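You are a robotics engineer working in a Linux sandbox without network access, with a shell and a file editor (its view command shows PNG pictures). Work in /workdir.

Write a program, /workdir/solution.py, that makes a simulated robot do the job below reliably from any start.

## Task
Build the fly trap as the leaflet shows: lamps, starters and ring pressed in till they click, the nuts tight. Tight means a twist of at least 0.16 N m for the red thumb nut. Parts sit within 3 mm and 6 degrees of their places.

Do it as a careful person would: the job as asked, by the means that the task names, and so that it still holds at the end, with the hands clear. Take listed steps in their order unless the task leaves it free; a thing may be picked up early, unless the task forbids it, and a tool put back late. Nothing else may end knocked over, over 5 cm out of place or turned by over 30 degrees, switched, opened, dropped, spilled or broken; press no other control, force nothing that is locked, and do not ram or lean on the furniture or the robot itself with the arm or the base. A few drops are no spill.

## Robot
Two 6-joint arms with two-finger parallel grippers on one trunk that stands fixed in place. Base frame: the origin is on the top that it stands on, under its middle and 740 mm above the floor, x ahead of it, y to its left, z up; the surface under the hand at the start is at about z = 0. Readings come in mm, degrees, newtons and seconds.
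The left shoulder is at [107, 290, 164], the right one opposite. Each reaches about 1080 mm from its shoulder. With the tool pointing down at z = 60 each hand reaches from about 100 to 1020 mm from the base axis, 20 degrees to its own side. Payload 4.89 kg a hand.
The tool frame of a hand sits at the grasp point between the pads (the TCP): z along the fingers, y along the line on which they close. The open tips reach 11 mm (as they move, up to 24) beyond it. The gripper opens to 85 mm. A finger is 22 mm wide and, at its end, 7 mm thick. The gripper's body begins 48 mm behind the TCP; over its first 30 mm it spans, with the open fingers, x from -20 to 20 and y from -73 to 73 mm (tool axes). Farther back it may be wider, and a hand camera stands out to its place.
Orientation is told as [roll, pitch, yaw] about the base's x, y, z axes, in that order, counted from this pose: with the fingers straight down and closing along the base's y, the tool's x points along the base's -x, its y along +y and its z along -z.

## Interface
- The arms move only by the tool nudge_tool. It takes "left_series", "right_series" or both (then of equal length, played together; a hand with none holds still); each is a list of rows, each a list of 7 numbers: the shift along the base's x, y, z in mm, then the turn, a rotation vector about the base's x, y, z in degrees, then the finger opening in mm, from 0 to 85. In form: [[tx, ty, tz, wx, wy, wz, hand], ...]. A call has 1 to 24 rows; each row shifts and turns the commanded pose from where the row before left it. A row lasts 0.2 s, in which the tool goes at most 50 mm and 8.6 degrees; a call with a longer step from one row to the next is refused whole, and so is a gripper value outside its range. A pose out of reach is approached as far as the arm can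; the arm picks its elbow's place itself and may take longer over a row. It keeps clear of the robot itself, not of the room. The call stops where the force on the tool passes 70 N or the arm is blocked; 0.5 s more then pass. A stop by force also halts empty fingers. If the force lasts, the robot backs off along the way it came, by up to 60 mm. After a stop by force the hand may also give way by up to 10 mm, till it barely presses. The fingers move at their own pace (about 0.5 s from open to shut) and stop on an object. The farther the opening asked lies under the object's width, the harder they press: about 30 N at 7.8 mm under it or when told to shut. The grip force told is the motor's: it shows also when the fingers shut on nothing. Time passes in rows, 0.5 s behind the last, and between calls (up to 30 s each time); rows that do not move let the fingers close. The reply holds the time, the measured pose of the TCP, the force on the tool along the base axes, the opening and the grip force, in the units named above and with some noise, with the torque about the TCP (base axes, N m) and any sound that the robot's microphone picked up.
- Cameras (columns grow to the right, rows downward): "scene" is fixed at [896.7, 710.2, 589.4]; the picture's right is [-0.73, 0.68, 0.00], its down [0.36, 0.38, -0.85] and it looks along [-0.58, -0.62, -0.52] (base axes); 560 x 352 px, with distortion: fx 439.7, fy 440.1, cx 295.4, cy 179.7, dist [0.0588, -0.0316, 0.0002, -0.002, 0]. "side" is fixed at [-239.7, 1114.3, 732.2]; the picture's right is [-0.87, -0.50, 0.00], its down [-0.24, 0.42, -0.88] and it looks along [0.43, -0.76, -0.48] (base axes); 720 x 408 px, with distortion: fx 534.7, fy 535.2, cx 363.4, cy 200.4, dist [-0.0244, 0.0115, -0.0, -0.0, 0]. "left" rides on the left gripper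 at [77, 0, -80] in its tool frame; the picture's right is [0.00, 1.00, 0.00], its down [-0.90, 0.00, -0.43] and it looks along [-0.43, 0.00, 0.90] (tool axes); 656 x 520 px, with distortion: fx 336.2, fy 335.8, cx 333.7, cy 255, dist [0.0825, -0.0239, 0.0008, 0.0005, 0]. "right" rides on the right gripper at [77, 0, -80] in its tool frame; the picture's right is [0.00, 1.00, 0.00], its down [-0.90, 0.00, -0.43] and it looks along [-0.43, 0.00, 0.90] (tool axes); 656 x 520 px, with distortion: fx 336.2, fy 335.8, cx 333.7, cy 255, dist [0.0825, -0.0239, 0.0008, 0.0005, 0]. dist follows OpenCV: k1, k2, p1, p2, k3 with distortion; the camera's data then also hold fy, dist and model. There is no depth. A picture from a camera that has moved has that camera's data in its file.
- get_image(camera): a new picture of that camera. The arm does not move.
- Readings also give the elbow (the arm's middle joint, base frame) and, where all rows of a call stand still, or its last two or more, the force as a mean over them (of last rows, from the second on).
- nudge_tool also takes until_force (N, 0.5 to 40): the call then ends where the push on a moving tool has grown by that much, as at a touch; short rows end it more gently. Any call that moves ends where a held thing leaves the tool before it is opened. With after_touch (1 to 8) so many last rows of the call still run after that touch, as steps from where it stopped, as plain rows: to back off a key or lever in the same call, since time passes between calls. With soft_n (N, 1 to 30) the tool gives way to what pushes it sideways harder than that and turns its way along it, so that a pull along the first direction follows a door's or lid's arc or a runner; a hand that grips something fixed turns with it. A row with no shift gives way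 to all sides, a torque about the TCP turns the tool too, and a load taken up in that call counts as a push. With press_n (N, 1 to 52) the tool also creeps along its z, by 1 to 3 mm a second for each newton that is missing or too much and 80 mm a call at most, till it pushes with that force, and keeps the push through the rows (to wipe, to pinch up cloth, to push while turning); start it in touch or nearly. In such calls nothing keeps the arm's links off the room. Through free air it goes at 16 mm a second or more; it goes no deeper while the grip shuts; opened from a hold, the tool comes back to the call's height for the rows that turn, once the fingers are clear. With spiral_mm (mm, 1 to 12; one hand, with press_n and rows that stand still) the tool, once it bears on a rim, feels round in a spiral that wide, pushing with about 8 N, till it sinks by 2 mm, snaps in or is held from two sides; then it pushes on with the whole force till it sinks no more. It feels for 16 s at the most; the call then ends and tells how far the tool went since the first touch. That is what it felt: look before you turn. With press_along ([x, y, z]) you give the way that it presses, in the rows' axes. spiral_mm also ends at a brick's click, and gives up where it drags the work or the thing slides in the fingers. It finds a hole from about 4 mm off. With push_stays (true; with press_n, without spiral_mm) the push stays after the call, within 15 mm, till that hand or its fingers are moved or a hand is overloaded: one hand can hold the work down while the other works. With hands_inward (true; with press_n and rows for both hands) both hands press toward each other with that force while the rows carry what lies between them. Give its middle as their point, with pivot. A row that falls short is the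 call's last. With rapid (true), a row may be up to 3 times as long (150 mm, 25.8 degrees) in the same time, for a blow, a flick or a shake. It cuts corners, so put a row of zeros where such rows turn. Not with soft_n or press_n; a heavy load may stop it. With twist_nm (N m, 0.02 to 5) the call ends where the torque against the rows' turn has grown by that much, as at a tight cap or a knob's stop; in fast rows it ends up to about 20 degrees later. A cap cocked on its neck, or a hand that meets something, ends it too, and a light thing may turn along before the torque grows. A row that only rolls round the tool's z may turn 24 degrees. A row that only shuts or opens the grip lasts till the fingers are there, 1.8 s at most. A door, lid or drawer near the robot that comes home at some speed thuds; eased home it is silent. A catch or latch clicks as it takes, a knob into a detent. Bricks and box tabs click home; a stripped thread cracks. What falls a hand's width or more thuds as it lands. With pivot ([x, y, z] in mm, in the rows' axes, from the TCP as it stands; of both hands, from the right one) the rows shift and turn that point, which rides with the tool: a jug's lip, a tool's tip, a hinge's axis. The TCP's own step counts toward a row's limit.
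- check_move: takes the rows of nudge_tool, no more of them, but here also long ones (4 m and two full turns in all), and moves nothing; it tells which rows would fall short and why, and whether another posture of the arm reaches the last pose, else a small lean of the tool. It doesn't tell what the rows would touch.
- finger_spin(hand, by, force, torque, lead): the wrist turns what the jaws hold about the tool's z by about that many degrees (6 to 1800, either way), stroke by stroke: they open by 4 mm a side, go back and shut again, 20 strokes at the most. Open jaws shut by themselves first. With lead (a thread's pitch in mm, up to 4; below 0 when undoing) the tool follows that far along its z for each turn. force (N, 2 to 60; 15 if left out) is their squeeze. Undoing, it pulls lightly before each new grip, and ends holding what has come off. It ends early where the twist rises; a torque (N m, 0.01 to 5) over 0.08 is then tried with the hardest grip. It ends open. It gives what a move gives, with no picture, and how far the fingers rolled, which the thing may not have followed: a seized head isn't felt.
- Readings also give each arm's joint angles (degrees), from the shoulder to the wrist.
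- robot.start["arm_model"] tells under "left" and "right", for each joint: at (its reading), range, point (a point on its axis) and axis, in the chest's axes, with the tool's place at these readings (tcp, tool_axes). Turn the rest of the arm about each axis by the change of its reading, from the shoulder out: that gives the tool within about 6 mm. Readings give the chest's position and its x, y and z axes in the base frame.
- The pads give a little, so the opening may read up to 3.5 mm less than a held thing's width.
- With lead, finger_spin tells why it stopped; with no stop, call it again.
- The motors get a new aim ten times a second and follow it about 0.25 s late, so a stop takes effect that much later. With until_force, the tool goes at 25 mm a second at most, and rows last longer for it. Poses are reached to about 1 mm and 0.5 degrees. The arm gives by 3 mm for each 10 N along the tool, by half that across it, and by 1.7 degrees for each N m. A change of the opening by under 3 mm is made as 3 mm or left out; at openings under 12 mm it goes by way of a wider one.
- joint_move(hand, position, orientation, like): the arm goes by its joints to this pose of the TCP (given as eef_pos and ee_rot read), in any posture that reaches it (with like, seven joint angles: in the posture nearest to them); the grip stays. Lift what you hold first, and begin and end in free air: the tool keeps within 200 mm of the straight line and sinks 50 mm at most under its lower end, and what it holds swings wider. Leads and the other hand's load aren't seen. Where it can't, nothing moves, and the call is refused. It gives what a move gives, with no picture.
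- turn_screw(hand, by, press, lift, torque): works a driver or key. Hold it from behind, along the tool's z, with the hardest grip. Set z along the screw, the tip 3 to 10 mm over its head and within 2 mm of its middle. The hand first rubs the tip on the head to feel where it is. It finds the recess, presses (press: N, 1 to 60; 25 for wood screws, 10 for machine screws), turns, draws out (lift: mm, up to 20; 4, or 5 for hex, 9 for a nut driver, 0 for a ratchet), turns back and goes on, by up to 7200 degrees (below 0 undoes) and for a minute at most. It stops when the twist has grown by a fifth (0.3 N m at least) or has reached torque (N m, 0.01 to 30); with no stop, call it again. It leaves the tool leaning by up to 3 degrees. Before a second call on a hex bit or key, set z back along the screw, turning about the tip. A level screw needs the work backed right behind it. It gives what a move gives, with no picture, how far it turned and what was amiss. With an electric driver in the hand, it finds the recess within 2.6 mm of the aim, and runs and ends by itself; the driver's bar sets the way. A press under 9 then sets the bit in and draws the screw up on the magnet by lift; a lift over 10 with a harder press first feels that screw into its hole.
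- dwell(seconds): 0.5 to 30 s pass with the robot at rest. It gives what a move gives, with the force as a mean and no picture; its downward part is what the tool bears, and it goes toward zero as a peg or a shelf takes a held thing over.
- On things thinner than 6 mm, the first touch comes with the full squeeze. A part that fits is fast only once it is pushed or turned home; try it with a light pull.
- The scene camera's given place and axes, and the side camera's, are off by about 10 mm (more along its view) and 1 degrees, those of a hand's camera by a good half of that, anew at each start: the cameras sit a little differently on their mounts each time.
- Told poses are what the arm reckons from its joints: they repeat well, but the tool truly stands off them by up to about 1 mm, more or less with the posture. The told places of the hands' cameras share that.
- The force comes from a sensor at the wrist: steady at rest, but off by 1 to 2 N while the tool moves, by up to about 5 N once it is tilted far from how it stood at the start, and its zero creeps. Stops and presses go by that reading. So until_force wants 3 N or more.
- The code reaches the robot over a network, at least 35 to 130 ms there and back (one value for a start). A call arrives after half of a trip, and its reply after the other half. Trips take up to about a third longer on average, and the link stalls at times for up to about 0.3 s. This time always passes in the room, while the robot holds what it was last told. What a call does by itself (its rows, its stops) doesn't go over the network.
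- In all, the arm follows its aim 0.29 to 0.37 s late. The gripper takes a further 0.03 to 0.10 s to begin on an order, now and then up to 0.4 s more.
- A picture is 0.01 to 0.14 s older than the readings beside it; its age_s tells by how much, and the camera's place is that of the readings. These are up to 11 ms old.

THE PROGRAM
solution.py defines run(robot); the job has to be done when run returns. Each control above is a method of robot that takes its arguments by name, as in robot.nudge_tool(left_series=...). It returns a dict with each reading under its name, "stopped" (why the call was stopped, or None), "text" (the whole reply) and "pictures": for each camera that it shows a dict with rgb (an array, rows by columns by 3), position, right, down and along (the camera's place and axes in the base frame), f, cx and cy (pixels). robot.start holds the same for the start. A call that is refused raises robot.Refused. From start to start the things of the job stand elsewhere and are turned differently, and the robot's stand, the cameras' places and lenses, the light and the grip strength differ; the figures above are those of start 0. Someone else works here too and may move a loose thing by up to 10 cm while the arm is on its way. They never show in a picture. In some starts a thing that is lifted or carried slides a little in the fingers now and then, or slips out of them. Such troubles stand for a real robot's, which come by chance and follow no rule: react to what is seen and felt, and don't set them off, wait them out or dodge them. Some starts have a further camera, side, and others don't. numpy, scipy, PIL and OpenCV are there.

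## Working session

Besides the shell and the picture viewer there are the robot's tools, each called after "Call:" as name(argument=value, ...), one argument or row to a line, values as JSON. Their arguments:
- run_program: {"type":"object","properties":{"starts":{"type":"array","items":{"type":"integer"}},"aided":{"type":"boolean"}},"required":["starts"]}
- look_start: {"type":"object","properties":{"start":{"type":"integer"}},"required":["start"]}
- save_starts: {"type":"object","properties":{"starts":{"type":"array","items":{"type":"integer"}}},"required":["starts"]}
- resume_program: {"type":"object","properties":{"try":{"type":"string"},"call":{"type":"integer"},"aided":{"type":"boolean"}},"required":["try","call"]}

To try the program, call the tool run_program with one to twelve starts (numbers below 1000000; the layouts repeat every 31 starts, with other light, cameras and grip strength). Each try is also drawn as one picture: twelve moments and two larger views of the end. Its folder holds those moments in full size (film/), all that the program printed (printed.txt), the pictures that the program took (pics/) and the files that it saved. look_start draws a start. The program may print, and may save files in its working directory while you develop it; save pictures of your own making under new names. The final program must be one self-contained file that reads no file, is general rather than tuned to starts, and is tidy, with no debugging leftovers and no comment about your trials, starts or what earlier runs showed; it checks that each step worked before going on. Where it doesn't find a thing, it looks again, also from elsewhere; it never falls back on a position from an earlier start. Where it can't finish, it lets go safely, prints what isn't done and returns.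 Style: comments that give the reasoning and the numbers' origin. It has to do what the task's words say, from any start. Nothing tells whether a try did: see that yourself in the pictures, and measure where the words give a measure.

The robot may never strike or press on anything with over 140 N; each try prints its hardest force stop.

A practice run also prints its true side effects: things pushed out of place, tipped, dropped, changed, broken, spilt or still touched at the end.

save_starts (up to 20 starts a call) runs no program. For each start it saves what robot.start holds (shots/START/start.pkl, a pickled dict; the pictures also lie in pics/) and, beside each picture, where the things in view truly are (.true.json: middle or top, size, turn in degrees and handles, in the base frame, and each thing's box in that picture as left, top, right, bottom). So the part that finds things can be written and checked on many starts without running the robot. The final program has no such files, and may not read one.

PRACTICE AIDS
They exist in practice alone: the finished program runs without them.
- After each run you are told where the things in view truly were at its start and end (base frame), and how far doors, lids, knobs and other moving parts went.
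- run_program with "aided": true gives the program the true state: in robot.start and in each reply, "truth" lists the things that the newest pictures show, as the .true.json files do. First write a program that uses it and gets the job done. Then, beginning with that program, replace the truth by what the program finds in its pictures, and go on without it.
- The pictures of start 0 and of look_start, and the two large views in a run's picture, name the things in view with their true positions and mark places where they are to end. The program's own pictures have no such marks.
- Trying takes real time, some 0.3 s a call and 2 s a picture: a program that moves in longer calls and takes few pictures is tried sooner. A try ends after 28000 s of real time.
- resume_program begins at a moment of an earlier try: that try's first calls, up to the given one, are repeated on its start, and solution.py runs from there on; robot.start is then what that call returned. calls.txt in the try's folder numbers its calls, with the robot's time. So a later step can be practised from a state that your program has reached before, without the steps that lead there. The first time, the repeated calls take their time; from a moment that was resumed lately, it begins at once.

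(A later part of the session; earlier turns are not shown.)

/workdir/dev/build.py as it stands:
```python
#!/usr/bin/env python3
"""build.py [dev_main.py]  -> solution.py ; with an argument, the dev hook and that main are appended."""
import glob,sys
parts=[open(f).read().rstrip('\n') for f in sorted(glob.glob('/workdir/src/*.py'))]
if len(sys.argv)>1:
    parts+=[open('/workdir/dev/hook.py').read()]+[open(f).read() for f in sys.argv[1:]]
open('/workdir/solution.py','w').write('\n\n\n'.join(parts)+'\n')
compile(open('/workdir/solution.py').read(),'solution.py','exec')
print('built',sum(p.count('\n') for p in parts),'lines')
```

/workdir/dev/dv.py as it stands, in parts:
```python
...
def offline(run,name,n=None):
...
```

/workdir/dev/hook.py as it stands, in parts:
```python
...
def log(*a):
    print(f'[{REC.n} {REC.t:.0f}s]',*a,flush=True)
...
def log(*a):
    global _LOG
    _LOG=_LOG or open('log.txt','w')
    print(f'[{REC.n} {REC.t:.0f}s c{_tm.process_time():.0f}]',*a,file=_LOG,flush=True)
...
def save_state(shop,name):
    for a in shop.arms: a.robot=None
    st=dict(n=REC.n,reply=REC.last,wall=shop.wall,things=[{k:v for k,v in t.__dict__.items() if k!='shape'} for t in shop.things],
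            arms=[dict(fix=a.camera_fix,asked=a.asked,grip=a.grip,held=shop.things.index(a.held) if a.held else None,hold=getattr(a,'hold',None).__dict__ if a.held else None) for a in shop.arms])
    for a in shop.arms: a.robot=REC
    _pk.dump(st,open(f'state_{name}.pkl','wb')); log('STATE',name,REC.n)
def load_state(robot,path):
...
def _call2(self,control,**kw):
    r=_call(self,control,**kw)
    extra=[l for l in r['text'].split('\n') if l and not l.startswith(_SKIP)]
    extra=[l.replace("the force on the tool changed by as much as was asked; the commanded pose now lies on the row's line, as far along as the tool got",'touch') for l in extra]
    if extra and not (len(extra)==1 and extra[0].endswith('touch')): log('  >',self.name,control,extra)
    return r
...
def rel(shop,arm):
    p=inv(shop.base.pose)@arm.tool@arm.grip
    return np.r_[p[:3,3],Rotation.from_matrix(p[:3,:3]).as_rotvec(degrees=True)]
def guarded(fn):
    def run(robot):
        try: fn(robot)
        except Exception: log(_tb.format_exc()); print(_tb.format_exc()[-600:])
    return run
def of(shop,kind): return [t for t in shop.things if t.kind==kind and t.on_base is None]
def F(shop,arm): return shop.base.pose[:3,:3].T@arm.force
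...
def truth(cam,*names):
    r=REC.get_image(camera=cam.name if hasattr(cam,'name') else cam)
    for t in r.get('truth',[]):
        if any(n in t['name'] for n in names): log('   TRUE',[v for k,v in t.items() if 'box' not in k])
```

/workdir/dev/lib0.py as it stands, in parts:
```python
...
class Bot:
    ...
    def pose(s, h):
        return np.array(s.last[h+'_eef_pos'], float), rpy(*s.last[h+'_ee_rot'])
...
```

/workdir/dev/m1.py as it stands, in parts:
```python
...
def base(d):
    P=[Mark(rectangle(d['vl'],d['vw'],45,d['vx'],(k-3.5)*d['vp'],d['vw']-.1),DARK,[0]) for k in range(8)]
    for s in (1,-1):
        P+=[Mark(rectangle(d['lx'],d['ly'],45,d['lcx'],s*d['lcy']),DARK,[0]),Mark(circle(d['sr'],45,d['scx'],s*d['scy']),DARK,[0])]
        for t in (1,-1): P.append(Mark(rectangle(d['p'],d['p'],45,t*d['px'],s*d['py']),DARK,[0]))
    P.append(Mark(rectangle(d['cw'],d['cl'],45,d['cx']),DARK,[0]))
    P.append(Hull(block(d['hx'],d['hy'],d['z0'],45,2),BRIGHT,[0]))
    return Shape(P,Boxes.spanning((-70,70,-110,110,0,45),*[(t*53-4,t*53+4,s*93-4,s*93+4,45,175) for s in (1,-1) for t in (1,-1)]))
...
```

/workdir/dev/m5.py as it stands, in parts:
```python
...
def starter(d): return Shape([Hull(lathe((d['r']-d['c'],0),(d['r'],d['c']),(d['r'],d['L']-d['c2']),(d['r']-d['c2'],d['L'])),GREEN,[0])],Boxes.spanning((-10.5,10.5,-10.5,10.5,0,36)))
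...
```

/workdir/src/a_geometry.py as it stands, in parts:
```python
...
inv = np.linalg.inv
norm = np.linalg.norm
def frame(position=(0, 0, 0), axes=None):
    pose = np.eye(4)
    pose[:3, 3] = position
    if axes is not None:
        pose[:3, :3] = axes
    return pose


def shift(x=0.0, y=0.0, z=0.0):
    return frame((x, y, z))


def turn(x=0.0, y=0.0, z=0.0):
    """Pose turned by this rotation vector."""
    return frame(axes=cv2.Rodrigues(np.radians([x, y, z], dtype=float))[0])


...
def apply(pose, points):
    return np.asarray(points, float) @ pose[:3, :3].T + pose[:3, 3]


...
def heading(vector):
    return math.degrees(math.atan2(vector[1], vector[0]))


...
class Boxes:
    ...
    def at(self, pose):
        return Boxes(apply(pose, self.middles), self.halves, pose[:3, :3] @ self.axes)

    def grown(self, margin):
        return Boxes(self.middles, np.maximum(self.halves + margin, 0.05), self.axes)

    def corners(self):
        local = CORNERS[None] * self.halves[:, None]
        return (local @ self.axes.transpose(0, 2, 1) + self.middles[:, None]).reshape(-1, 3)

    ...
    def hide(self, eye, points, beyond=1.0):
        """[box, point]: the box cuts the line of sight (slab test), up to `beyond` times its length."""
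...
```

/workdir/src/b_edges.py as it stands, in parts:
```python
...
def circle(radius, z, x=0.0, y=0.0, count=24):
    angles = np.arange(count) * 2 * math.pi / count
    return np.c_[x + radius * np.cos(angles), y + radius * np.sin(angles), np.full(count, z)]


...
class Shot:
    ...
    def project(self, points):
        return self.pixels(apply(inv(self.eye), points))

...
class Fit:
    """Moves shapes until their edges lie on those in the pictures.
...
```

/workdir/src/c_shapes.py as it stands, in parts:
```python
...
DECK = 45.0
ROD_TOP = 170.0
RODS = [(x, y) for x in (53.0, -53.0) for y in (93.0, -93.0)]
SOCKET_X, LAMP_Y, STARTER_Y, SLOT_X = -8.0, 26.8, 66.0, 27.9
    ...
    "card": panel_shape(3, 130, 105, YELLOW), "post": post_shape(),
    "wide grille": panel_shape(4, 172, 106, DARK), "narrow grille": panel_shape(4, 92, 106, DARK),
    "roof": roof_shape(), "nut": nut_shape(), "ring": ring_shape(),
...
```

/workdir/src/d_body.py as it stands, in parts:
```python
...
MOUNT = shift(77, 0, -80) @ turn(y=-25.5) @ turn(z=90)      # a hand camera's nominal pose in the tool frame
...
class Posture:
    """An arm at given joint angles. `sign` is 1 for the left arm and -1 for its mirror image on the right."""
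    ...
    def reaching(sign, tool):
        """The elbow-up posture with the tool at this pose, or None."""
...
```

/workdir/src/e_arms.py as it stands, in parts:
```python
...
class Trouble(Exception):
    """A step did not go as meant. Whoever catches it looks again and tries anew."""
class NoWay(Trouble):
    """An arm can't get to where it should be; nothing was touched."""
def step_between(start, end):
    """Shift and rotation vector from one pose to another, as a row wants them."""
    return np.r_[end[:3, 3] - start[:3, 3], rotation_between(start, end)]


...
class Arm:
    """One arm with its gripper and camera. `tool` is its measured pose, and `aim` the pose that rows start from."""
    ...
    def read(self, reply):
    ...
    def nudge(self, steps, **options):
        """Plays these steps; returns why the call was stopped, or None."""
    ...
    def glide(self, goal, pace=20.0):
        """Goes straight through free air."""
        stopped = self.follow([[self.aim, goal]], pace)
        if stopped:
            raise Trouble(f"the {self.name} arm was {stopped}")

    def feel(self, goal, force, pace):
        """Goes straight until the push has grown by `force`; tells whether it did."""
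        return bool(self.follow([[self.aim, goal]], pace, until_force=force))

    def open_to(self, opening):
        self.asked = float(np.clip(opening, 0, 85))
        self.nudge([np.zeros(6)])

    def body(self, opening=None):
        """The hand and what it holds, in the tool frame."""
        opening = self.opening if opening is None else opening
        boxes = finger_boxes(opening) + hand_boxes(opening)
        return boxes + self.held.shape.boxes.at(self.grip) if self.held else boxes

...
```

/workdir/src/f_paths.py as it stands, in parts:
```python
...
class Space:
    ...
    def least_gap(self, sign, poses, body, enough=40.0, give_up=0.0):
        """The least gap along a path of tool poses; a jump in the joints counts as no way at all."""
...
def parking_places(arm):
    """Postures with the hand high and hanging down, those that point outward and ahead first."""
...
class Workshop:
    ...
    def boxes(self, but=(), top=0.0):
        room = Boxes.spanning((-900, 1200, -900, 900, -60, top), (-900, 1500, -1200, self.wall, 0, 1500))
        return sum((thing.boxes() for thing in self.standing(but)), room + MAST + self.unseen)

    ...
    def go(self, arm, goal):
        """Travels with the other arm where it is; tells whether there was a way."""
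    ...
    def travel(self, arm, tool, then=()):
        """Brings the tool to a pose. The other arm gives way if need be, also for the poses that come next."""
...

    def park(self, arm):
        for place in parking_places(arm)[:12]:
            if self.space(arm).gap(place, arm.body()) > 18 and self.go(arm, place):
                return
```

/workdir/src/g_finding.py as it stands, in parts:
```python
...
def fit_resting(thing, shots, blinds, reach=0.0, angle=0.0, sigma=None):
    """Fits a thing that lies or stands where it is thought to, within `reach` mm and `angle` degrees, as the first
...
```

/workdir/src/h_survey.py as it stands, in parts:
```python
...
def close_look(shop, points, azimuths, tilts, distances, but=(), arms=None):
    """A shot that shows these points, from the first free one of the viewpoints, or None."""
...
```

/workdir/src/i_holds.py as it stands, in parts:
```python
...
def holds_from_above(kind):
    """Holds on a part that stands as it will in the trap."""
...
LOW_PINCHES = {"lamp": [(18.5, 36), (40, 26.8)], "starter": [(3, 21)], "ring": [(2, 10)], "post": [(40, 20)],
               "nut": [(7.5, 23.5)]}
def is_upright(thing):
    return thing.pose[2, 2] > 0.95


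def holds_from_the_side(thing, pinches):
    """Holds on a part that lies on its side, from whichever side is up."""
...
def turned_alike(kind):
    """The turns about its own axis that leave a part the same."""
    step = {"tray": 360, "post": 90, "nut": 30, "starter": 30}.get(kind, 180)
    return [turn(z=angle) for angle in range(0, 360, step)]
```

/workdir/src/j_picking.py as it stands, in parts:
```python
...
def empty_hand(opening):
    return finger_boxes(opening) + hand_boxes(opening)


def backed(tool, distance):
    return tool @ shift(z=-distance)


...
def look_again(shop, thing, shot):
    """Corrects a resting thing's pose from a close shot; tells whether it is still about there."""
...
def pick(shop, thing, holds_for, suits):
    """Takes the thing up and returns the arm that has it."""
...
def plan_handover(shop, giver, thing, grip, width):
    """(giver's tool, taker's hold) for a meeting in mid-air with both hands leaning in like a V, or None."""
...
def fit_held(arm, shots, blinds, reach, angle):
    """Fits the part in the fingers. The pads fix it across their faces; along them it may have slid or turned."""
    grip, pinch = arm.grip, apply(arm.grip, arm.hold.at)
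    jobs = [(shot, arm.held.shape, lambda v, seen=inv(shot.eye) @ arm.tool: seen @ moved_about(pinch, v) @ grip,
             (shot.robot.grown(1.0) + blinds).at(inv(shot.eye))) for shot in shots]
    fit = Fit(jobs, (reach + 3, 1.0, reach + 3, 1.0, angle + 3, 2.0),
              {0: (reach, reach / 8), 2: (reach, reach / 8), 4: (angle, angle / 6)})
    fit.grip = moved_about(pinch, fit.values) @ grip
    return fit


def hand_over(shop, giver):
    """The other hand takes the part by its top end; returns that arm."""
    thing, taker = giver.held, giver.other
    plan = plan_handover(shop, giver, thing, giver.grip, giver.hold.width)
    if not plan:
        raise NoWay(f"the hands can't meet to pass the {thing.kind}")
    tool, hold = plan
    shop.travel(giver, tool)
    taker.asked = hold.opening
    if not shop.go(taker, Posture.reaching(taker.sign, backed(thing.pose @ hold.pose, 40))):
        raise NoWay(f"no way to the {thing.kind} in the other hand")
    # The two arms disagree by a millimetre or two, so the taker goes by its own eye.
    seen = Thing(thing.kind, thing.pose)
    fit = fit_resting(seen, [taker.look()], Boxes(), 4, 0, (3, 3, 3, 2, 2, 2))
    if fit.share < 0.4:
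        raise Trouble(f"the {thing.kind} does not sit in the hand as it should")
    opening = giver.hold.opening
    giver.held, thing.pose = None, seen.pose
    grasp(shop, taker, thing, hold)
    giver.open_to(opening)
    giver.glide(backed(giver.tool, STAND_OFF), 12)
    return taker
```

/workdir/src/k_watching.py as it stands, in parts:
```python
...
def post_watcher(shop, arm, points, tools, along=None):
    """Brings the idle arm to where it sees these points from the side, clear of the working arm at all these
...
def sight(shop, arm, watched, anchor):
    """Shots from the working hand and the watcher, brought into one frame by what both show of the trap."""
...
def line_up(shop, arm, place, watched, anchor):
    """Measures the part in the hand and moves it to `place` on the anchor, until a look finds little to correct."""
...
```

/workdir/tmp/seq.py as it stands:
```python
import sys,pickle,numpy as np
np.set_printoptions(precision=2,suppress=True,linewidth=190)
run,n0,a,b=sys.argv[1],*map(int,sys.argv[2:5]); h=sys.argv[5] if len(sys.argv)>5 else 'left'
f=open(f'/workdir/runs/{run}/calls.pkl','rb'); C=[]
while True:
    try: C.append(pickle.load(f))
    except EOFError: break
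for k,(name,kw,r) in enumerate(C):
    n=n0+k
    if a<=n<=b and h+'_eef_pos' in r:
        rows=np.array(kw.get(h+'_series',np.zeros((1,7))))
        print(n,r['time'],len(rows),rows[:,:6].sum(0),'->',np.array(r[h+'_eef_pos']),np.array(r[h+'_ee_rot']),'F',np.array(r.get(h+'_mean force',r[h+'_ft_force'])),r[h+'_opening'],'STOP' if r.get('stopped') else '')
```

View /workdir/tmp/o.jpg

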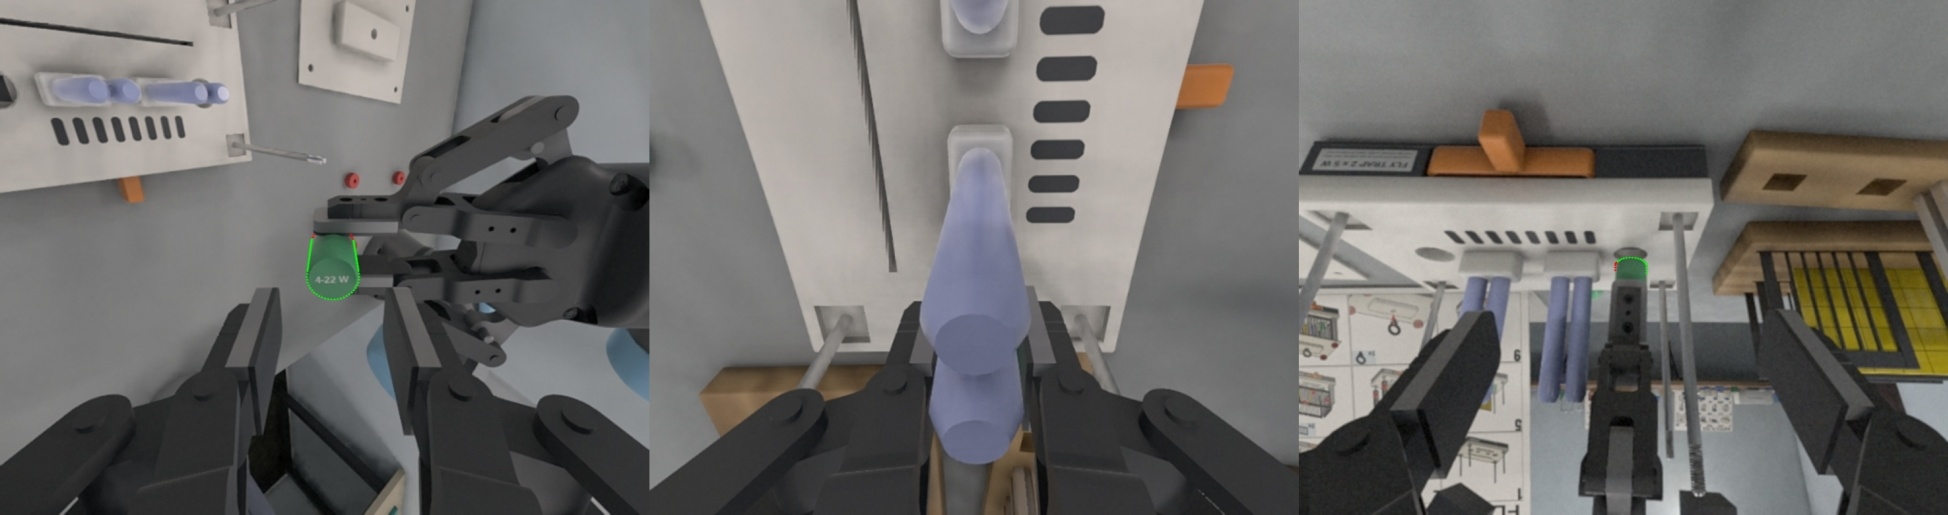

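```bash
cd /workdir
python - <<'E'
p='/workdir/src/j_picking.py'; s=open(p).read()
s=s.replace('''    tool, hold = plan
    shop.travel(giver, tool)
''','''    tool, hold = plan
    if taker.tool[2, 3] < 330:    # down there it would be shut in under the giver
        shop.park(taker)
    shop.travel(giver, tool)
''')
s=s.replace("fit = Fit(jobs, (reach + 3, 1.0, reach + 3, 1.0, angle + 3, 2.0),","fit = Fit(jobs, (reach / 2, 1.0, reach / 2, 0.5, angle / 3, 1.0),")
open(p,'w').write(s)
p='/workdir/src/e_arms.py'; s=open(p).read()
s=s.replace('''    def open_to(''','''    def feel_round(self, way, force, width):
        """Bears on a rim and feels round for the hole, then pushes on along `way`."""
        self.nudge(np.zeros((2, 6)), press_n=force, spiral_mm=width, press_along=[float(part) for part in way])
        self.aim = self.tool

    def open_to(''')
open(p,'w').write(s)
p='/workdir/src/f_paths.py'; s=open(p).read()
s=s.replace('''    def park(self, arm):
        for place in parking_places(arm)[:12]:
            if self.space(arm).gap(place, arm.body()) > 18 and self.go(arm, place):
                return
''','''    def park(self, arm):
        free = (place for place in parking_places(arm) if self.space(arm).gap(place, arm.body()) > 18)
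        return any(self.go(arm, place) for place in itertools.islice(free, 8))
''')
open(p,'w').write(s)
E
cat > src/l_seating.py <<'E'
# ----------------------------------------------------------------------------
# Putting a part in its place
# ----------------------------------------------------------------------------
POST_FOOT = DECK - 6
ROOF_LEVEL = POST_FOOT + 112


class Seat:
    """A part's place in the base's frame. It comes in against `away`, and first meets the trap `entry` mm out."""

    def __init__(self, kind, pose, entry, away=Z, clicks=False):
        self.kind, self.pose, self.entry, self.away, self.clicks = kind, pose, entry, away, clicks

    def out(self, distance):
        """The shift from the place to this far out. The tray rides in the middle of its 3 mm of headroom."""
        return frame(self.away * distance + Z * (1.5 if self.kind == "tray" else 0))


# In the leaflet's order.
SEATS = ([Seat("tray", shift(-31, 0, 6), 79, away=-X)]
         + [Seat("lamp", shift(SOCKET_X, y, DECK - 10), 10, clicks=True) for y in (LAMP_Y, -LAMP_Y)]
         + [Seat("starter", shift(SOCKET_X, y, DECK - 8), 8, clicks=True) for y in (STARTER_Y, -STARTER_Y)]
         + [Seat("card", shift(SLOT_X, 0, DECK - 6), 6)]
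         + [Seat("post", shift(x, y, POST_FOOT), ROD_TOP - POST_FOOT) for x, y in RODS]
         + [Seat("wide grille", shift(x, 0, DECK), ROOF_LEVEL - DECK) for x in (53, -53)]
         + [Seat("narrow grille", shift(0, y, DECK) @ turn(z=90), ROOF_LEVEL - DECK) for y in (93, -93)]
         + [Seat("roof", shift(z=ROOF_LEVEL), ROD_TOP - ROOF_LEVEL)]
         + [Seat("nut", shift(x, y, ROOF_LEVEL + 4), ROD_TOP - ROOF_LEVEL - 4) for x, y in RODS]
         + [Seat("ring", shift(z=ROOF_LEVEL + 23 - 13.8), 13.8, clicks=True)])


def ways_in(shop, arm, thing, seat, grip, opening):
    """The seat's pose in each of its alike turns that this grip can bring the part to, best first."""
    space, blinds = shop.space(arm, [thing], other_gives_way=True), shop.blinds([thing])
    ways = []
    for place in (seat.pose @ alike for alike in turned_alike(seat.kind)):
        poses = [shop.base.pose @ seat.out(out) @ place for out in np.linspace(0, seat.entry + 25, 6)]
        tools = [pose @ inv(grip) for pose in poses]
        gap = space.least_gap(arm.sign, tools, empty_hand(opening), 4)
        if gap > 1:
            hidden = blinds.hide((tools[-2] @ MOUNT)[:3, 3], thing.shape.boxes.at(poses[-2]).corners()).any(0).mean()
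            roll = abs(Posture.reaching(arm.sign, tools[0]).joints[5])
            ways.append((3 * hidden + roll / 100 - gap / 2, len(ways), place))
    return [place for _, _, place in sorted(ways)]


def hover(shop, arm, seat):
    """Carries the part to just outside its place, lined up; returns that place and whether the other arm watches."""
    thing = arm.held
    places = ways_in(shop, arm, thing, seat, arm.grip, arm.hold.opening)
    if not places:
        raise NoWay(f"the {thing.kind} can't be put in as it is held")
    place = places[0]

    def tool_at(out, lift=0.0):
        return shop.base.pose @ shift(z=lift) @ seat.out(out) @ place @ inv(arm.grip)

    # The first stop is far enough out for a part that has slid in the fingers on the way.
    far = (seat.entry + 10, 20) if thing.kind == "tray" else (seat.entry + 22, 0)
    shop.travel(arm, tool_at(*far), then=[tool_at(0)])
    near = shop.base.pose @ seat.out(seat.entry + 4) @ place
    watched = post_watcher(shop, arm, thing.shape.boxes.at(near).corners(), [arm.tool, tool_at(seat.entry), tool_at(0)])
    if thing.kind == "tray":
        line_up(shop, arm, seat.out(seat.entry + 10) @ place, watched, shop.base)
    else:
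        line_up(shop, arm, seat.out(seat.entry + 4) @ place, watched, shop.base)
    return place, watched


def still_out(shop, arm, seat):
    """How far the held part has yet to go."""
    return (apply(inv(shop.base.pose), arm.held.pose[:3, 3]) - seat.pose[:3, 3]) @ seat.away


def advance(shop, arm, seat, to, force, pace):
    """Goes straight on from where the tool is until the part is `to` mm out; tells whether it met something."""
    way = shop.base.pose[:3, :3] @ seat.away * (to - still_out(shop, arm, seat))
    return still_out(shop, arm, seat) > to + 0.3 and arm.feel(frame(way) @ arm.aim, force, pace)


def slide_home(shop, arm, seat, end=0.0):
    """Slides the part in until it bears at `end`, and feels round wherever it catches before that."""
    for _ in range(5):
        # A stop comes 0.25 s late, so the tool creeps wherever it may meet something.
        _ = (advance(shop, arm, seat, seat.entry - 4, 5, 1) or advance(shop, arm, seat, end + 8, 7, 4)
             or advance(shop, arm, seat, end - 5, 5, 1))
        # The catches bear 1.5 mm before they snap.
        if still_out(shop, arm, seat) < end + (2.8 if seat.clicks else 1.5):
            return
        arm.feel_round(-shop.base.pose[:3, :3] @ seat.away, 9, 3)
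    raise Trouble(f"the {seat.kind} does not go in")


def press_home(shop, arm, seat):
    """The catches snap at 14 to 20 N. The arm gives by 1 mm for each 3 N, so it aims well past the place."""
    for force in (24, 32, 40):
        if "snap" in arm.sounds:
            return
        advance(shop, arm, seat, -4 - force / 2.5, force, 1)
    if "snap" not in arm.sounds:
        raise Trouble(f"the {seat.kind} did not click")


def let_go(arm, back=50.0):
    arm.open_to(arm.hold.opening)
    arm.held = None
    arm.glide(backed(arm.tool, back), 10)


def check_seated(shop, arm, thing, place, watched):
    """Looks whether the part, now free of the hand, sits in its place."""
    shots = sight(shop, arm, watched, shop.base)
    thing.pose = meant = shop.base.pose @ place
    fit = fit_resting(thing, shots, shop.blinds([thing]).grown(-0.3), sigma=(3, 3, 3, 1.5, 1.5, 3))
    off = step_between(meant, thing.pose)
    if fit.share < 0.4 or norm(off[:3]) > 2.5 or norm(off[3:]) > 4:
        raise Trouble(f"the {thing.kind} does not sit in its place")
    thing.pose, thing.on_base = meant, place


def put_in(shop, arm, seat):
    thing = arm.held
    place, watched = hover(shop, arm, seat)
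    arm.sounds = ""
    slide_home(shop, arm, seat)
    if seat.clicks:
        press_home(shop, arm, seat)
    let_go(arm)
    check_seated(shop, arm, thing, place, watched)


def label_up(shop, starter):
    """A starter's outline is the same either way up; its top end is the one with the white print."""
    for end, outward in ((36, 1), (0, -1)):
        facing = heading(-outward * starter.pose[:3, 2])
        spots = np.vstack([circle(radius, end, count=round(10 * radius)) for radius in np.arange(0.5, 8, 0.5)])
        shot = close_look(shop, apply(starter.pose, spots[::40]), [facing, facing + 25, facing - 25], (50, 40, 30),
                          (190, 240, 300), [starter])
        if shot:
            if not look_again(shop, starter, shot):
                raise Trouble("the starter is not where it was")
            colours = shot.colours(shot.project(apply(starter.pose, spots))[None])[0]
            # Red over green is about 0.4 on the bare green, and 0.75 on the print.
            paleness = colours[:, 0] / np.maximum(colours[:, 1], 0.02)
            if (np.percentile(paleness, 97) - np.median(paleness) > 0.12) != (end > 0):
                starter.pose = starter.pose @ shift(z=36) @ turn(y=180)
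            return
    raise NoWay("neither end of the starter can be seen")


def fetch(shop, thing, seat):
    """Gets the part into a hand the way it has to go in; returns that arm."""
    def goes_in(arm, hold):
        return ways_in(shop, arm, thing, seat, inv(hold.pose), hold.opening)

    def passes(arm, hold):
        return plan_handover(shop, arm, thing, inv(hold.pose), hold.width)

    if thing.kind == "starter":
        label_up(shop, thing)
    if is_upright(thing):
        return pick(shop, thing, lambda part: holds_from_above(part.kind), goes_in)
    return hand_over(shop, pick(shop, thing, lambda part: holds_from_the_side(part, LOW_PINCHES[part.kind]), passes))
E
cat >> dev/hook.py <<'E'
def traced(name,after=None):
    fn=globals()[name]
    def wrapper(*a,**k):
        r=fn(*a,**k)
        if after: after(r,*a)
        return r
    globals()[name]=wrapper
traced('advance',lambda r,shop,arm,seat,to,force,pace: r is not False and r is not np.False_ and log(f'   stop on way to {to:.0f}: out {still_out(shop,arm,seat):.1f}',rel(shop,arm),'F',F(shop,arm)))
traced('hover',lambda r,shop,arm,seat: log('  hover',arm.name,'watched',r[1],rel(shop,arm)))
traced('pick',lambda arm,shop,thing,*a: log('  picked',arm.name,arm.opening,'cost',round(arm.hold.cost,1),'F',arm.force))
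E
cat > dev/x5.py <<'E'
@guarded
def run(robot):
    shop=load_state(robot,FROM)
    for k,seat in list(enumerate(SEATS))[FIRST:LAST]:
        log('SEAT',k,seat.kind)
        try:
            arm=fetch(shop,of(shop,seat.kind)[0],seat)
            save_state(shop,f'held{k}')
            put_in(shop,arm,seat)
        except Trouble:
            save_state(shop,'trouble'); raise
        truth(arm,seat.kind.split()[-1]); save_state(shop,f'done{k}')
E
echo "FROM,FIRST,LAST='014_start0/state_starter1.pkl',4,15" > dev/args.py; python dev/build.py dev/args.py dev/x5.py
```

```text
built 1883 lines
```

Call:
resume_program(
  try="014_start0",
  call=339,
  aided=true,
)

```text
start 0: the program ran to its end; ended at 677 s after 75 calls; force stops 0; side effects: none; picture: runs/015_start0/film.png
truly, at the start (base frame, mm): wide grille middle [483.0, 280.0, 59.0], turned -90.0 degrees; narrow grille middle [411.0, 341.0, 59.0], turned -90.0 degrees; wide grille middle [519.0, 280.0, 59.0], turned -90.0 degrees; narrow grille middle [411.0, 219.0, 59.0], turned -90.0 degrees; yellow trap card middle [447.0, 280.0, 59.0], turned -90.0 degrees; grooved post middle [347.0, 362.0, 72.0], turned -96.0 degrees; grooved post middle [343.0, 327.0, 72.0], turned -96.0 degrees; grooved post middle [340.0, 291.0, 72.0], turned -96.0 degrees; grooved post middle [336.0, 255.0, 72.0], turned -96.0 degrees; fly trap roof middle [438.0, -331.0, 12.0], turned -97.0 degrees; orange catch tray middle [183.0, -118.0, 10.0], turned -110.0 degrees; blue lamp middle [382.0, 473.0, 8.0], turned 118.0 degrees; lamp starter middle [241.0, 363.0, 11.0], turned -93.0 degrees; blue lamp middle [607.0, 285.0, 8.0], turned -172.0 degrees; lamp starter middle [535.0, 24.0, 11.0], turned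 163.0 degrees; red thumb nut middle [229.0, -443.0, 8.0], turned -57.0 degrees
truly, at the end (base frame, mm): wide grille middle [483.0, 280.0, 59.0], turned -90.0 degrees; narrow grille middle [411.0, 341.0, 59.0], turned -90.0 degrees; wide grille middle [519.0, 280.0, 59.0], turned -90.0 degrees; narrow grille middle [411.0, 219.0, 59.0], turned -90.0 degrees; yellow trap card middle [400.0, -1.0, 86.0], turned -90.0 degrees; grooved post middle [347.0, 362.0, 72.0], turned -96.0 degrees; grooved post middle [343.0, 327.0, 72.0], turned -96.0 degrees; grooved post middle [340.0, 291.0, 72.0], turned -96.0 degrees; grooved post middle [336.0, 255.0, 72.0], turned -96.0 degrees; fly trap roof middle [438.0, -331.0, 12.0], turned -97.0 degrees; orange catch tray middle [331.0, 0.0, 16.0], turned -90.0 degrees; blue lamp middle [367.0, 27.0, 86.0], turned -90.0 degrees; lamp starter middle [367.0, 66.0, 55.0], turned -178.0 degrees; blue lamp middle [367.0, -27.0, 86.0], turned -90.0 degrees; lamp starter middle [367.0, -66.0, 55.0], turned -180.0 degrees; red thumb nut middle [229.0, -443.0, 8.0], turned -57.0 degrees
Traceback (most recent call last):
  File "solution.py", line 1882, in run
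    try: fn(robot)
         ~~^^^^^^^
  File "solution.py", line 1922, in run
    put_in(shop,arm,seat)
    ~~~~~~^^^^^^^^^^^^^^^
  File "solution.py", line 1756, in put_in
    check_seated(shop, arm, thing, place, watched)
    ~~~~~~~~~~~~^^^^^^^^^^^^^^^^^^^^^^^^^^^^^^^^^^
  File "solution.py", line 1744, in check_seated
    raise Trouble(f"the {thing.kind} does not sit in its place")
<run_path>.Trouble: the card does not sit in its place
```

```bash
cd /workdir && grep -v "fit_trap" runs/015_start0/log.txt | cut -c1-200 | tail -50
```

```text
[339 537s c0] SEAT 4 starter
[344 551s c1]     fit_resting < look_again [344] [1.] 47 [ 0.25  0.15 -0.04  0.    0.    0.41] +- [0.74 0.32 0.4  0.15 0.15 1.24]
[347 556s c1]     fit_resting < look_again [347] [1.] 92 [-0.34 -0.2   0.03  0.    0.   -0.05] +- [0.16 0.09 0.36 0.15 0.15 0.44]
[351 563s c1]   picked left 21.3 cost 0.0 F [-0.7 -0.2  0.3]
[355 573s c1]     fit_resting < hand_over [355] [0.96] 78 [-0.32 -0.19  0.94 -0.2   0.03 -0.1 ] +- [0.56 0.67 0.66 0.49 1.82 1.82]
[360 581s c1] STATE held4 360
[367 596s c3]     fit_held < line_up [365, 367] [0.92 1.  ] 93 [-0.65 -0.02  0.36  0.04 -0.34 -0.  ] +- [0.31 0.2  0.32 0.44 0.71 0.99]
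[372 600s c3]     fit_held < line_up [370, 372] [0.7 1. ] 92 [ 0.08  0.14 -0.22 -0.01 -0.07  0.  ] +- [0.34 0.23 0.37 0.46 0.78 0.99]
[373 602s c3]   hover right watched True [ -7.58 -65.59  49.18  -0.05   0.11  -0.02]
[374 604s c3]    stop on way to 4: out 5.1 [ -7.99 -65.8   42.08  -0.05   0.11  -0.02] F [ 0.6 -0.1 -0. ]
[375 611s c3]   > right nudge_tool ['the right tool went since the first touch: [0.3, -1.0, 0.2]', 'stopped in row 2 (right hand): it sank and bears again, or is held from two sides; the commanded pos
[376 612s c3]    stop on way to -5: out 1.4 [ -7.73 -66.36  38.39   0.85   0.42   0.58] F [0.1 0.2 0.7]
[377 615s c3]   > right nudge_tool ['heard: snap', 'stopped in row 12 (right hand): touch']
[377 615s c3]    stop on way to -14: out 0.3 [ -7.79 -66.16  37.29   0.85   0.22   0.58] F [0.  0.2 0.4]
[383 621s c3]     fit_resting < check_seated [381, 383] [0.95 1.  ] 94 [ 0.09 -0.01 -0.25  0.19 -0.08  0.43] +- [0.16 0.49 0.7  1.18 0.78 2.73]
[384 621s c3]    TRUE ['lamp starter', [367.0, 66.0, 55.0], [21.0, 21.0, 36.0], -178.0, 0, [37.0, 73.0]]
[384 621s c3]    TRUE ['lamp starter', [367.0, -66.0, 55.0], [21.0, 21.0, 36.0], -180.0, 0, [37.0, 73.0]]
[384 621s c3] STATE done4 384
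[384 621s c3] SEAT 5 card
[388 631s c4]     fit_resting < look_again [388] [1.] 151 [-0.94 -0.8   0.01  0.   -0.    0.03] +- [0.15 0.75 0.4  0.15 0.15 0.07]
[392 638s c4]   picked left 2.7 cost 0.0 F [-0.3 -0.5 -0.3]
[392 638s c4] STATE held5 392
[400 657s c5]     fit_held < line_up [398, 400] [1.   0.91] 308 [ 0.01 -0.13 -0.28  0.33 -0.01  0.09] +- [0.17 0.1  0.15 0.19 0.14 0.13]
[405 661s c5]     fit_held < line_up [403, 405] [1. 1.] 304 [-0.39  0.08  0.01  0.13  0.2  -0.03] +- [0.18 0.1  0.15 0.17 0.14 0.13]
[406 662s c5]   hover left watched True [27.88 -0.06 48.8   0.1  -0.23 -0.32]
[407 665s c5]    stop on way to 2: out 5.5 [28.38  0.22 44.5   0.2  -0.23 -0.32] F [-0.8  0.3  1.6]
[408 671s c5]   > left nudge_tool ['the left tool went since the first touch: [-2.9, -0.7, -11.8]', 'stopped in row 2 (left hand): it sank and bears again, or is held from two sides; the commanded pos
[414 677s c6]     fit_resting < check_seated [412, 414] [0.   0.35] 307 [-0.02  0.17 -0.   -0.8  -0.16 -0.06] +- [1.03 1.18 3.   0.52 1.41 2.86]
[414 677s c6] STATE trouble 414
[414 677s c6] Traceback (most recent call last):
  File "solution.py", line 1882, in run
    try: fn(robot)
         ~~^^^^^^^
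  File "solution.py", line 1922, in run
    put_in(shop,arm,seat)
    ~~~~~~^^^^^^^^^^^^^^^
  File "solution.py", line 1756, in put_in
    check_seated(shop, arm, thing, place, watched)
    ~~~~~~~~~~~~^^^^^^^^^^^^^^^^^^^^^^^^^^^^^^^^^^
  File "solution.py", line 1744, in check_seated
    raise Trouble(f"the {thing.kind} does not sit in its place")
<run_path>.Trouble: the card does not sit in its place
```

```bash
cd /workdir && python - <<'E'
p='/workdir/src/l_seating.py'; s=open(p).read()
s=s.replace('Seat("card", shift(SLOT_X, 0, DECK - 6), 6)','Seat("card", shift(SLOT_X, 0, DECK - 12), 12)')
a=s.index("def slide_home("); b=s.index("def press_home(")
s=s[:a]+'''def slide_home(shop, arm, seat, place, end=0.0):
    """Slides the part in until it bears at `end`, and feels round wherever it catches before that."""
    for width in (1.5, 2, 3, 4, 5, None):
        # A stop comes 0.25 s late, so the tool creeps wherever it may meet something.
        _ = (advance(shop, arm, seat, seat.entry - 4, 7, 1) or advance(shop, arm, seat, end + 8, 8, 4)
             or advance(shop, arm, seat, end - 5, 7, 1))
        caught = still_out(shop, arm, seat)
        if caught < end + (2.8 if seat.clicks else 1.5):    # the catches bear 1.5 mm before they snap
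            return
        if width:
            arm.feel_round(-shop.base.pose[:3, :3] @ seat.away, 9, width)
            out = still_out(shop, arm, seat)
            if out < caught - 2.5:    # the spiral leaves the tool off to one side, and the part leaning
                arm.feel(shop.base.pose @ seat.out(out + 0.7) @ place @ inv(arm.grip), 5, 1)
    raise Trouble(f"the {seat.kind} does not go in")


'''+s[b:]
s=s.replace("    slide_home(shop, arm, seat)\n","    slide_home(shop, arm, seat, place)\n")
open(p,'w').write(s)
p='/workdir/dev/hook.py'; s=open(p).read()
s=s.replace("    if extra and not","    extra=[l[:70] for l in extra]\n    if extra and not")
s=s.replace("except Exception: log(_tb.format_exc()); print(_tb.format_exc()[-600:])","except Exception: log(_tb.format_exc()[-700:])")
open(p,'w').write(s)
E
echo "FROM,FIRST,LAST='015_start0/state_held5.pkl',5,15" > dev/args.py; sed -i 's/arm=fetch(shop,of(shop,seat.kind)\[0\],seat)/arm=next((a for a in shop.arms if a.held),None) or fetch(shop,of(shop,seat.kind)[0],seat)/' dev/x5.py; python dev/build.py dev/args.py dev/x5.py
```

```text
built 1888 lines
```

Call:
resume_program(
  try="015_start0",
  call=392,
  aided=true,
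)

```text
start 0: the program ran to its end; ended at 769 s after 64 calls; force stops 0; side effects: none; picture: runs/016_start0/film.png
truly, at the start (base frame, mm): wide grille middle [483.0, 280.0, 59.0], turned -90.0 degrees; narrow grille middle [411.0, 341.0, 59.0], turned -90.0 degrees; wide grille middle [519.0, 280.0, 59.0], turned -90.0 degrees; narrow grille middle [411.0, 219.0, 59.0], turned -90.0 degrees; yellow trap card middle [447.0, 280.0, 59.0], turned -90.0 degrees; grooved post middle [347.0, 362.0, 72.0], turned -96.0 degrees; grooved post middle [343.0, 327.0, 72.0], turned -96.0 degrees; grooved post middle [340.0, 291.0, 72.0], turned -96.0 degrees; grooved post middle [336.0, 255.0, 72.0], turned -96.0 degrees; fly trap roof middle [438.0, -331.0, 12.0], turned -97.0 degrees; orange catch tray middle [183.0, -118.0, 10.0], turned -110.0 degrees; blue lamp middle [382.0, 473.0, 8.0], turned 118.0 degrees; lamp starter middle [241.0, 363.0, 11.0], turned -93.0 degrees; blue lamp middle [607.0, 285.0, 8.0], turned -172.0 degrees; lamp starter middle [535.0, 24.0, 11.0], turned 163.0 degrees; red thumb nut middle [229.0, -443.0, 8.0], turned -57.0 degrees
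truly, at the end (base frame, mm): wide grille middle [483.0, 280.0, 59.0], turned -90.0 degrees; narrow grille middle [411.0, 341.0, 59.0], turned -90.0 degrees; wide grille middle [519.0, 280.0, 59.0], turned -90.0 degrees; narrow grille middle [411.0, 219.0, 59.0], turned -90.0 degrees; yellow trap card middle [407.0, 1.0, 86.0], turned -89.0 degrees; grooved post middle [347.0, 362.0, 72.0], turned -96.0 degrees; grooved post middle [343.0, 327.0, 72.0], turned -96.0 degrees; grooved post middle [340.0, 291.0, 72.0], turned -96.0 degrees; grooved post middle [430.0, 95.0, 97.0], turned 180.0 degrees; fly trap roof middle [438.0, -331.0, 12.0], turned -97.0 degrees; orange catch tray middle [335.0, 1.0, 16.0], turned -89.0 degrees; blue lamp middle [370.0, 28.0, 86.0], turned -89.0 degrees; lamp starter middle [370.0, 67.0, 55.0], turned -177.0 degrees; blue lamp middle [371.0, -26.0, 86.0], turned -89.0 degrees; lamp starter middle [372.0, -65.0, 55.0], turned -179.0 degrees; red thumb nut middle [229.0, -443.0, 8.0], turned -57.0 degrees
```

```bash
cd /workdir && grep -v "fit_trap" runs/016_start0/log.txt | cut -c1-200 | tail -70
```

```text
[392 638s c0] SEAT 5 card
[392 638s c0] STATE held5 392
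[400 657s c2]     fit_held < line_up [398, 400] [1.   0.93] 308 [-0.23 -0.03 -0.2   0.31  0.14  0.09] +- [0.17 0.1  0.16 0.19 0.15 0.13]
[405 661s c2]     fit_held < line_up [403, 405] [1.   0.97] 304 [ 0.11 -0.04 -0.06  0.26 -0.06 -0.01] +- [0.17 0.1  0.14 0.16 0.14 0.13]
[410 665s c2]     fit_held < line_up [408, 410] [1.   0.99] 304 [ 0.06  0.02  0.   -0.08 -0.   -0.02] +- [0.2  0.1  0.17 0.17 0.15 0.13]
[411 666s c2]   hover left watched True [28.19 -0.34 49.14 -0.01 -0.2  -0.32]
[412 669s c2]    stop on way to 8: out 12.0 [28.19 -0.34 45.04 -0.01 -0.2  -0.32] F [-0.9 -0.2  1.6]
[413 675s c2]   > left nudge_tool ['the left tool went since the first touch: [-2.3, 0.2, -11.9]', 'stopped in row 2 (left hand): it sank and bears again, or is held from']
[415 678s c2]    stop on way to -5: out 0.0 [27.74 -0.36 33.04 -0.01  0.1  -0.02] F [-0.8 -0.4  1.4]
[421 684s c3]     fit_resting < check_seated [419, 421] [1.   0.97] 286 [ 0.42 -0.52 -0.46  0.03 -0.09  0.04] +- [0.16 0.64 0.62 0.18 0.18 0.08]
[422 684s c3]    TRUE ['yellow trap card', [403.0, -1.0, 86.0], [130.0, 3.0, 105.0], -90.0, 0, [33.0, 138.0]]
[422 684s c3] STATE done5 422
[422 684s c3] SEAT 6 post
[426 692s c3]     fit_resting < look_again [426] [0.78] 138 [-0.02 -0.2   0.1   0.01  0.    0.26] +- [0.16 0.27 0.37 0.15 0.15 0.57]
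[430 699s c3]   picked right 20.0 cost 0.0 F [ 0.4 -0.3 -1.9]
[430 699s c3] STATE held6 430
[436 708s c4]     fit_held < line_up [434, 436] [0.69 0.62] 284 [-0.28  0.03  0.03 -0.5  -0.12  0.1 ] +- [0.22 0.06 0.25 0.12 0.18 0.44]
[441 713s c4]     fit_held < line_up [439, 441] [0.71 0.64] 280 [ 0.08 -0.02 -0.12  0.06 -0.2  -0.04] +- [0.22 0.06 0.25 0.12 0.17 0.45]
[442 714s c4]   hover right watched True [ 52.91  93.06 173.84   0.02  -0.23 -89.99]
[446 727s c4]    stop on way to -5: out 1.9 [ 53.18  92.75  40.94   0.1   -0.15 -89.99] F [ 0.8 -0.1  0.8]
[447 744s c4]   > right nudge_tool ['the right tool went since the first touch: [-0.1, 0.5, 0.0]']
[448 746s c4]    stop on way to -5: out 1.8 [ 52.9   93.46  40.84  -0.06  -0.15 -90.19] F [ 0.7 -0.1  0.6]
[449 762s c4]   > right nudge_tool ['the right tool went since the first touch: [2.7, 2.1, -0.4]', 'stopped in row 2 (right hand): it sank and bears again, or is held fro']
[450 764s c4]    stop on way to -5: out 1.3 [ 55.2   96.13  40.33   0.1    0.01 -90.19] F [ 1.4 -0.4  0.2]
[456 769s c5]     fit_resting < check_seated [454, 456] [0.72 0.94] 233 [ 0.57 -0.49  1.7  -0.95 -1.11  0.72] +- [0.46 0.55 0.74 0.59 0.28 0.84]
[456 769s c5] STATE trouble 456
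[456 769s c5] Traceback (most recent call last):
  File "solution.py", line 1887, in run
    try: fn(robot)
         ~~^^^^^^^
  File "solution.py", line 1927, in run
    put_in(shop,arm,seat)
    ~~~~~~^^^^^^^^^^^^^^^
  File "solution.py", line 1760, in put_in
    check_seated(shop, arm, thing, place, watched)
    ~~~~~~~~~~~~^^^^^^^^^^^^^^^^^^^^^^^^^^^^^^^^^^
  File "solution.py", line 1748, in check_seated
    raise Trouble(f"the {thing.kind} does not sit in its place")
<run_path>.Trouble: the post does not sit in its place
```

```bash
cd /workdir && sed -i 's/^POST_FOOT = DECK - 6/POST_FOOT = DECK - 4/' src/l_seating.py && echo "FROM,FIRST,LAST='016_start0/state_held6.pkl',6,15" > dev/args.py; python dev/build.py dev/args.py dev/x5.py
```

```text
built 1888 lines
```

Call:
resume_program(
  try="016_start0",
  call=430,
  aided=true,
)

```text
start 0: the program ran to its end; ended at 1004 s after 157 calls; force stops 0; side effects: ft long is still touched; picture: runs/017_start0/film.png
truly, at the start (base frame, mm): wide grille middle [483.0, 280.0, 59.0], turned -90.0 degrees; narrow grille middle [411.0, 341.0, 59.0], turned -90.0 degrees; wide grille middle [519.0, 280.0, 59.0], turned -90.0 degrees; narrow grille middle [411.0, 219.0, 59.0], turned -90.0 degrees; yellow trap card middle [447.0, 280.0, 59.0], turned -90.0 degrees; grooved post middle [347.0, 362.0, 72.0], turned -96.0 degrees; grooved post middle [343.0, 327.0, 72.0], turned -96.0 degrees; grooved post middle [340.0, 291.0, 72.0], turned -96.0 degrees; grooved post middle [336.0, 255.0, 72.0], turned -96.0 degrees; fly trap roof middle [438.0, -331.0, 12.0], turned -97.0 degrees; orange catch tray middle [183.0, -118.0, 10.0], turned -110.0 degrees; blue lamp middle [382.0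, 473.0, 8.0], turned 118.0 degrees; lamp starter middle [241.0, 363.0, 11.0], turned -93.0 degrees; blue lamp middle [607.0, 285.0, 8.0], turned -172.0 degrees; lamp starter middle [535.0, 24.0, 11.0], turned 163.0 degrees; red thumb nut middle [229.0, -443.0, 8.0], turned -57.0 degrees
truly, at the end (base frame, mm): wide grille middle [429.0, -16.0, 145.0], turned -87.0 degrees; narrow grille middle [411.0, 341.0, 59.0], turned -90.0 degrees; wide grille middle [519.0, 280.0, 59.0], turned -90.0 degrees; narrow grille middle [411.0, 219.0, 59.0], turned -90.0 degrees; yellow trap card middle [403.0, -1.0, 86.0], turned -90.0 degrees; grooved post middle [322.0, -93.0, 97.0], turned 90.0 degrees; grooved post middle [322.0, 93.0, 97.0], turned -90.0 degrees; grooved post middle [428.0, -94.0, 97.0], turned 176.0 degrees; grooved post middle [428.0, 93.0, 97.0], turned 180.0 degrees; fly trap roof middle [438.0, -331.0, 12.0], turned -97.0 degrees; orange catch tray middle [331.0, 0.0, 16.0], turned -90.0 degrees; blue lamp middle [367.0, 27.0, 86.0], turned -90.0 degrees; lamp starter middle [367.0, 66.0, 55.0], turned -178.0 degrees; blue lamp middle [367.0, -27.0, 86.0], turned -90.0 degrees; lamp starter middle [367.0, -66.0, 55.0], turned -180.0 degrees; red thumb nut middle [229.0, -443.0, 8.0], turned -57.0 degrees
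```

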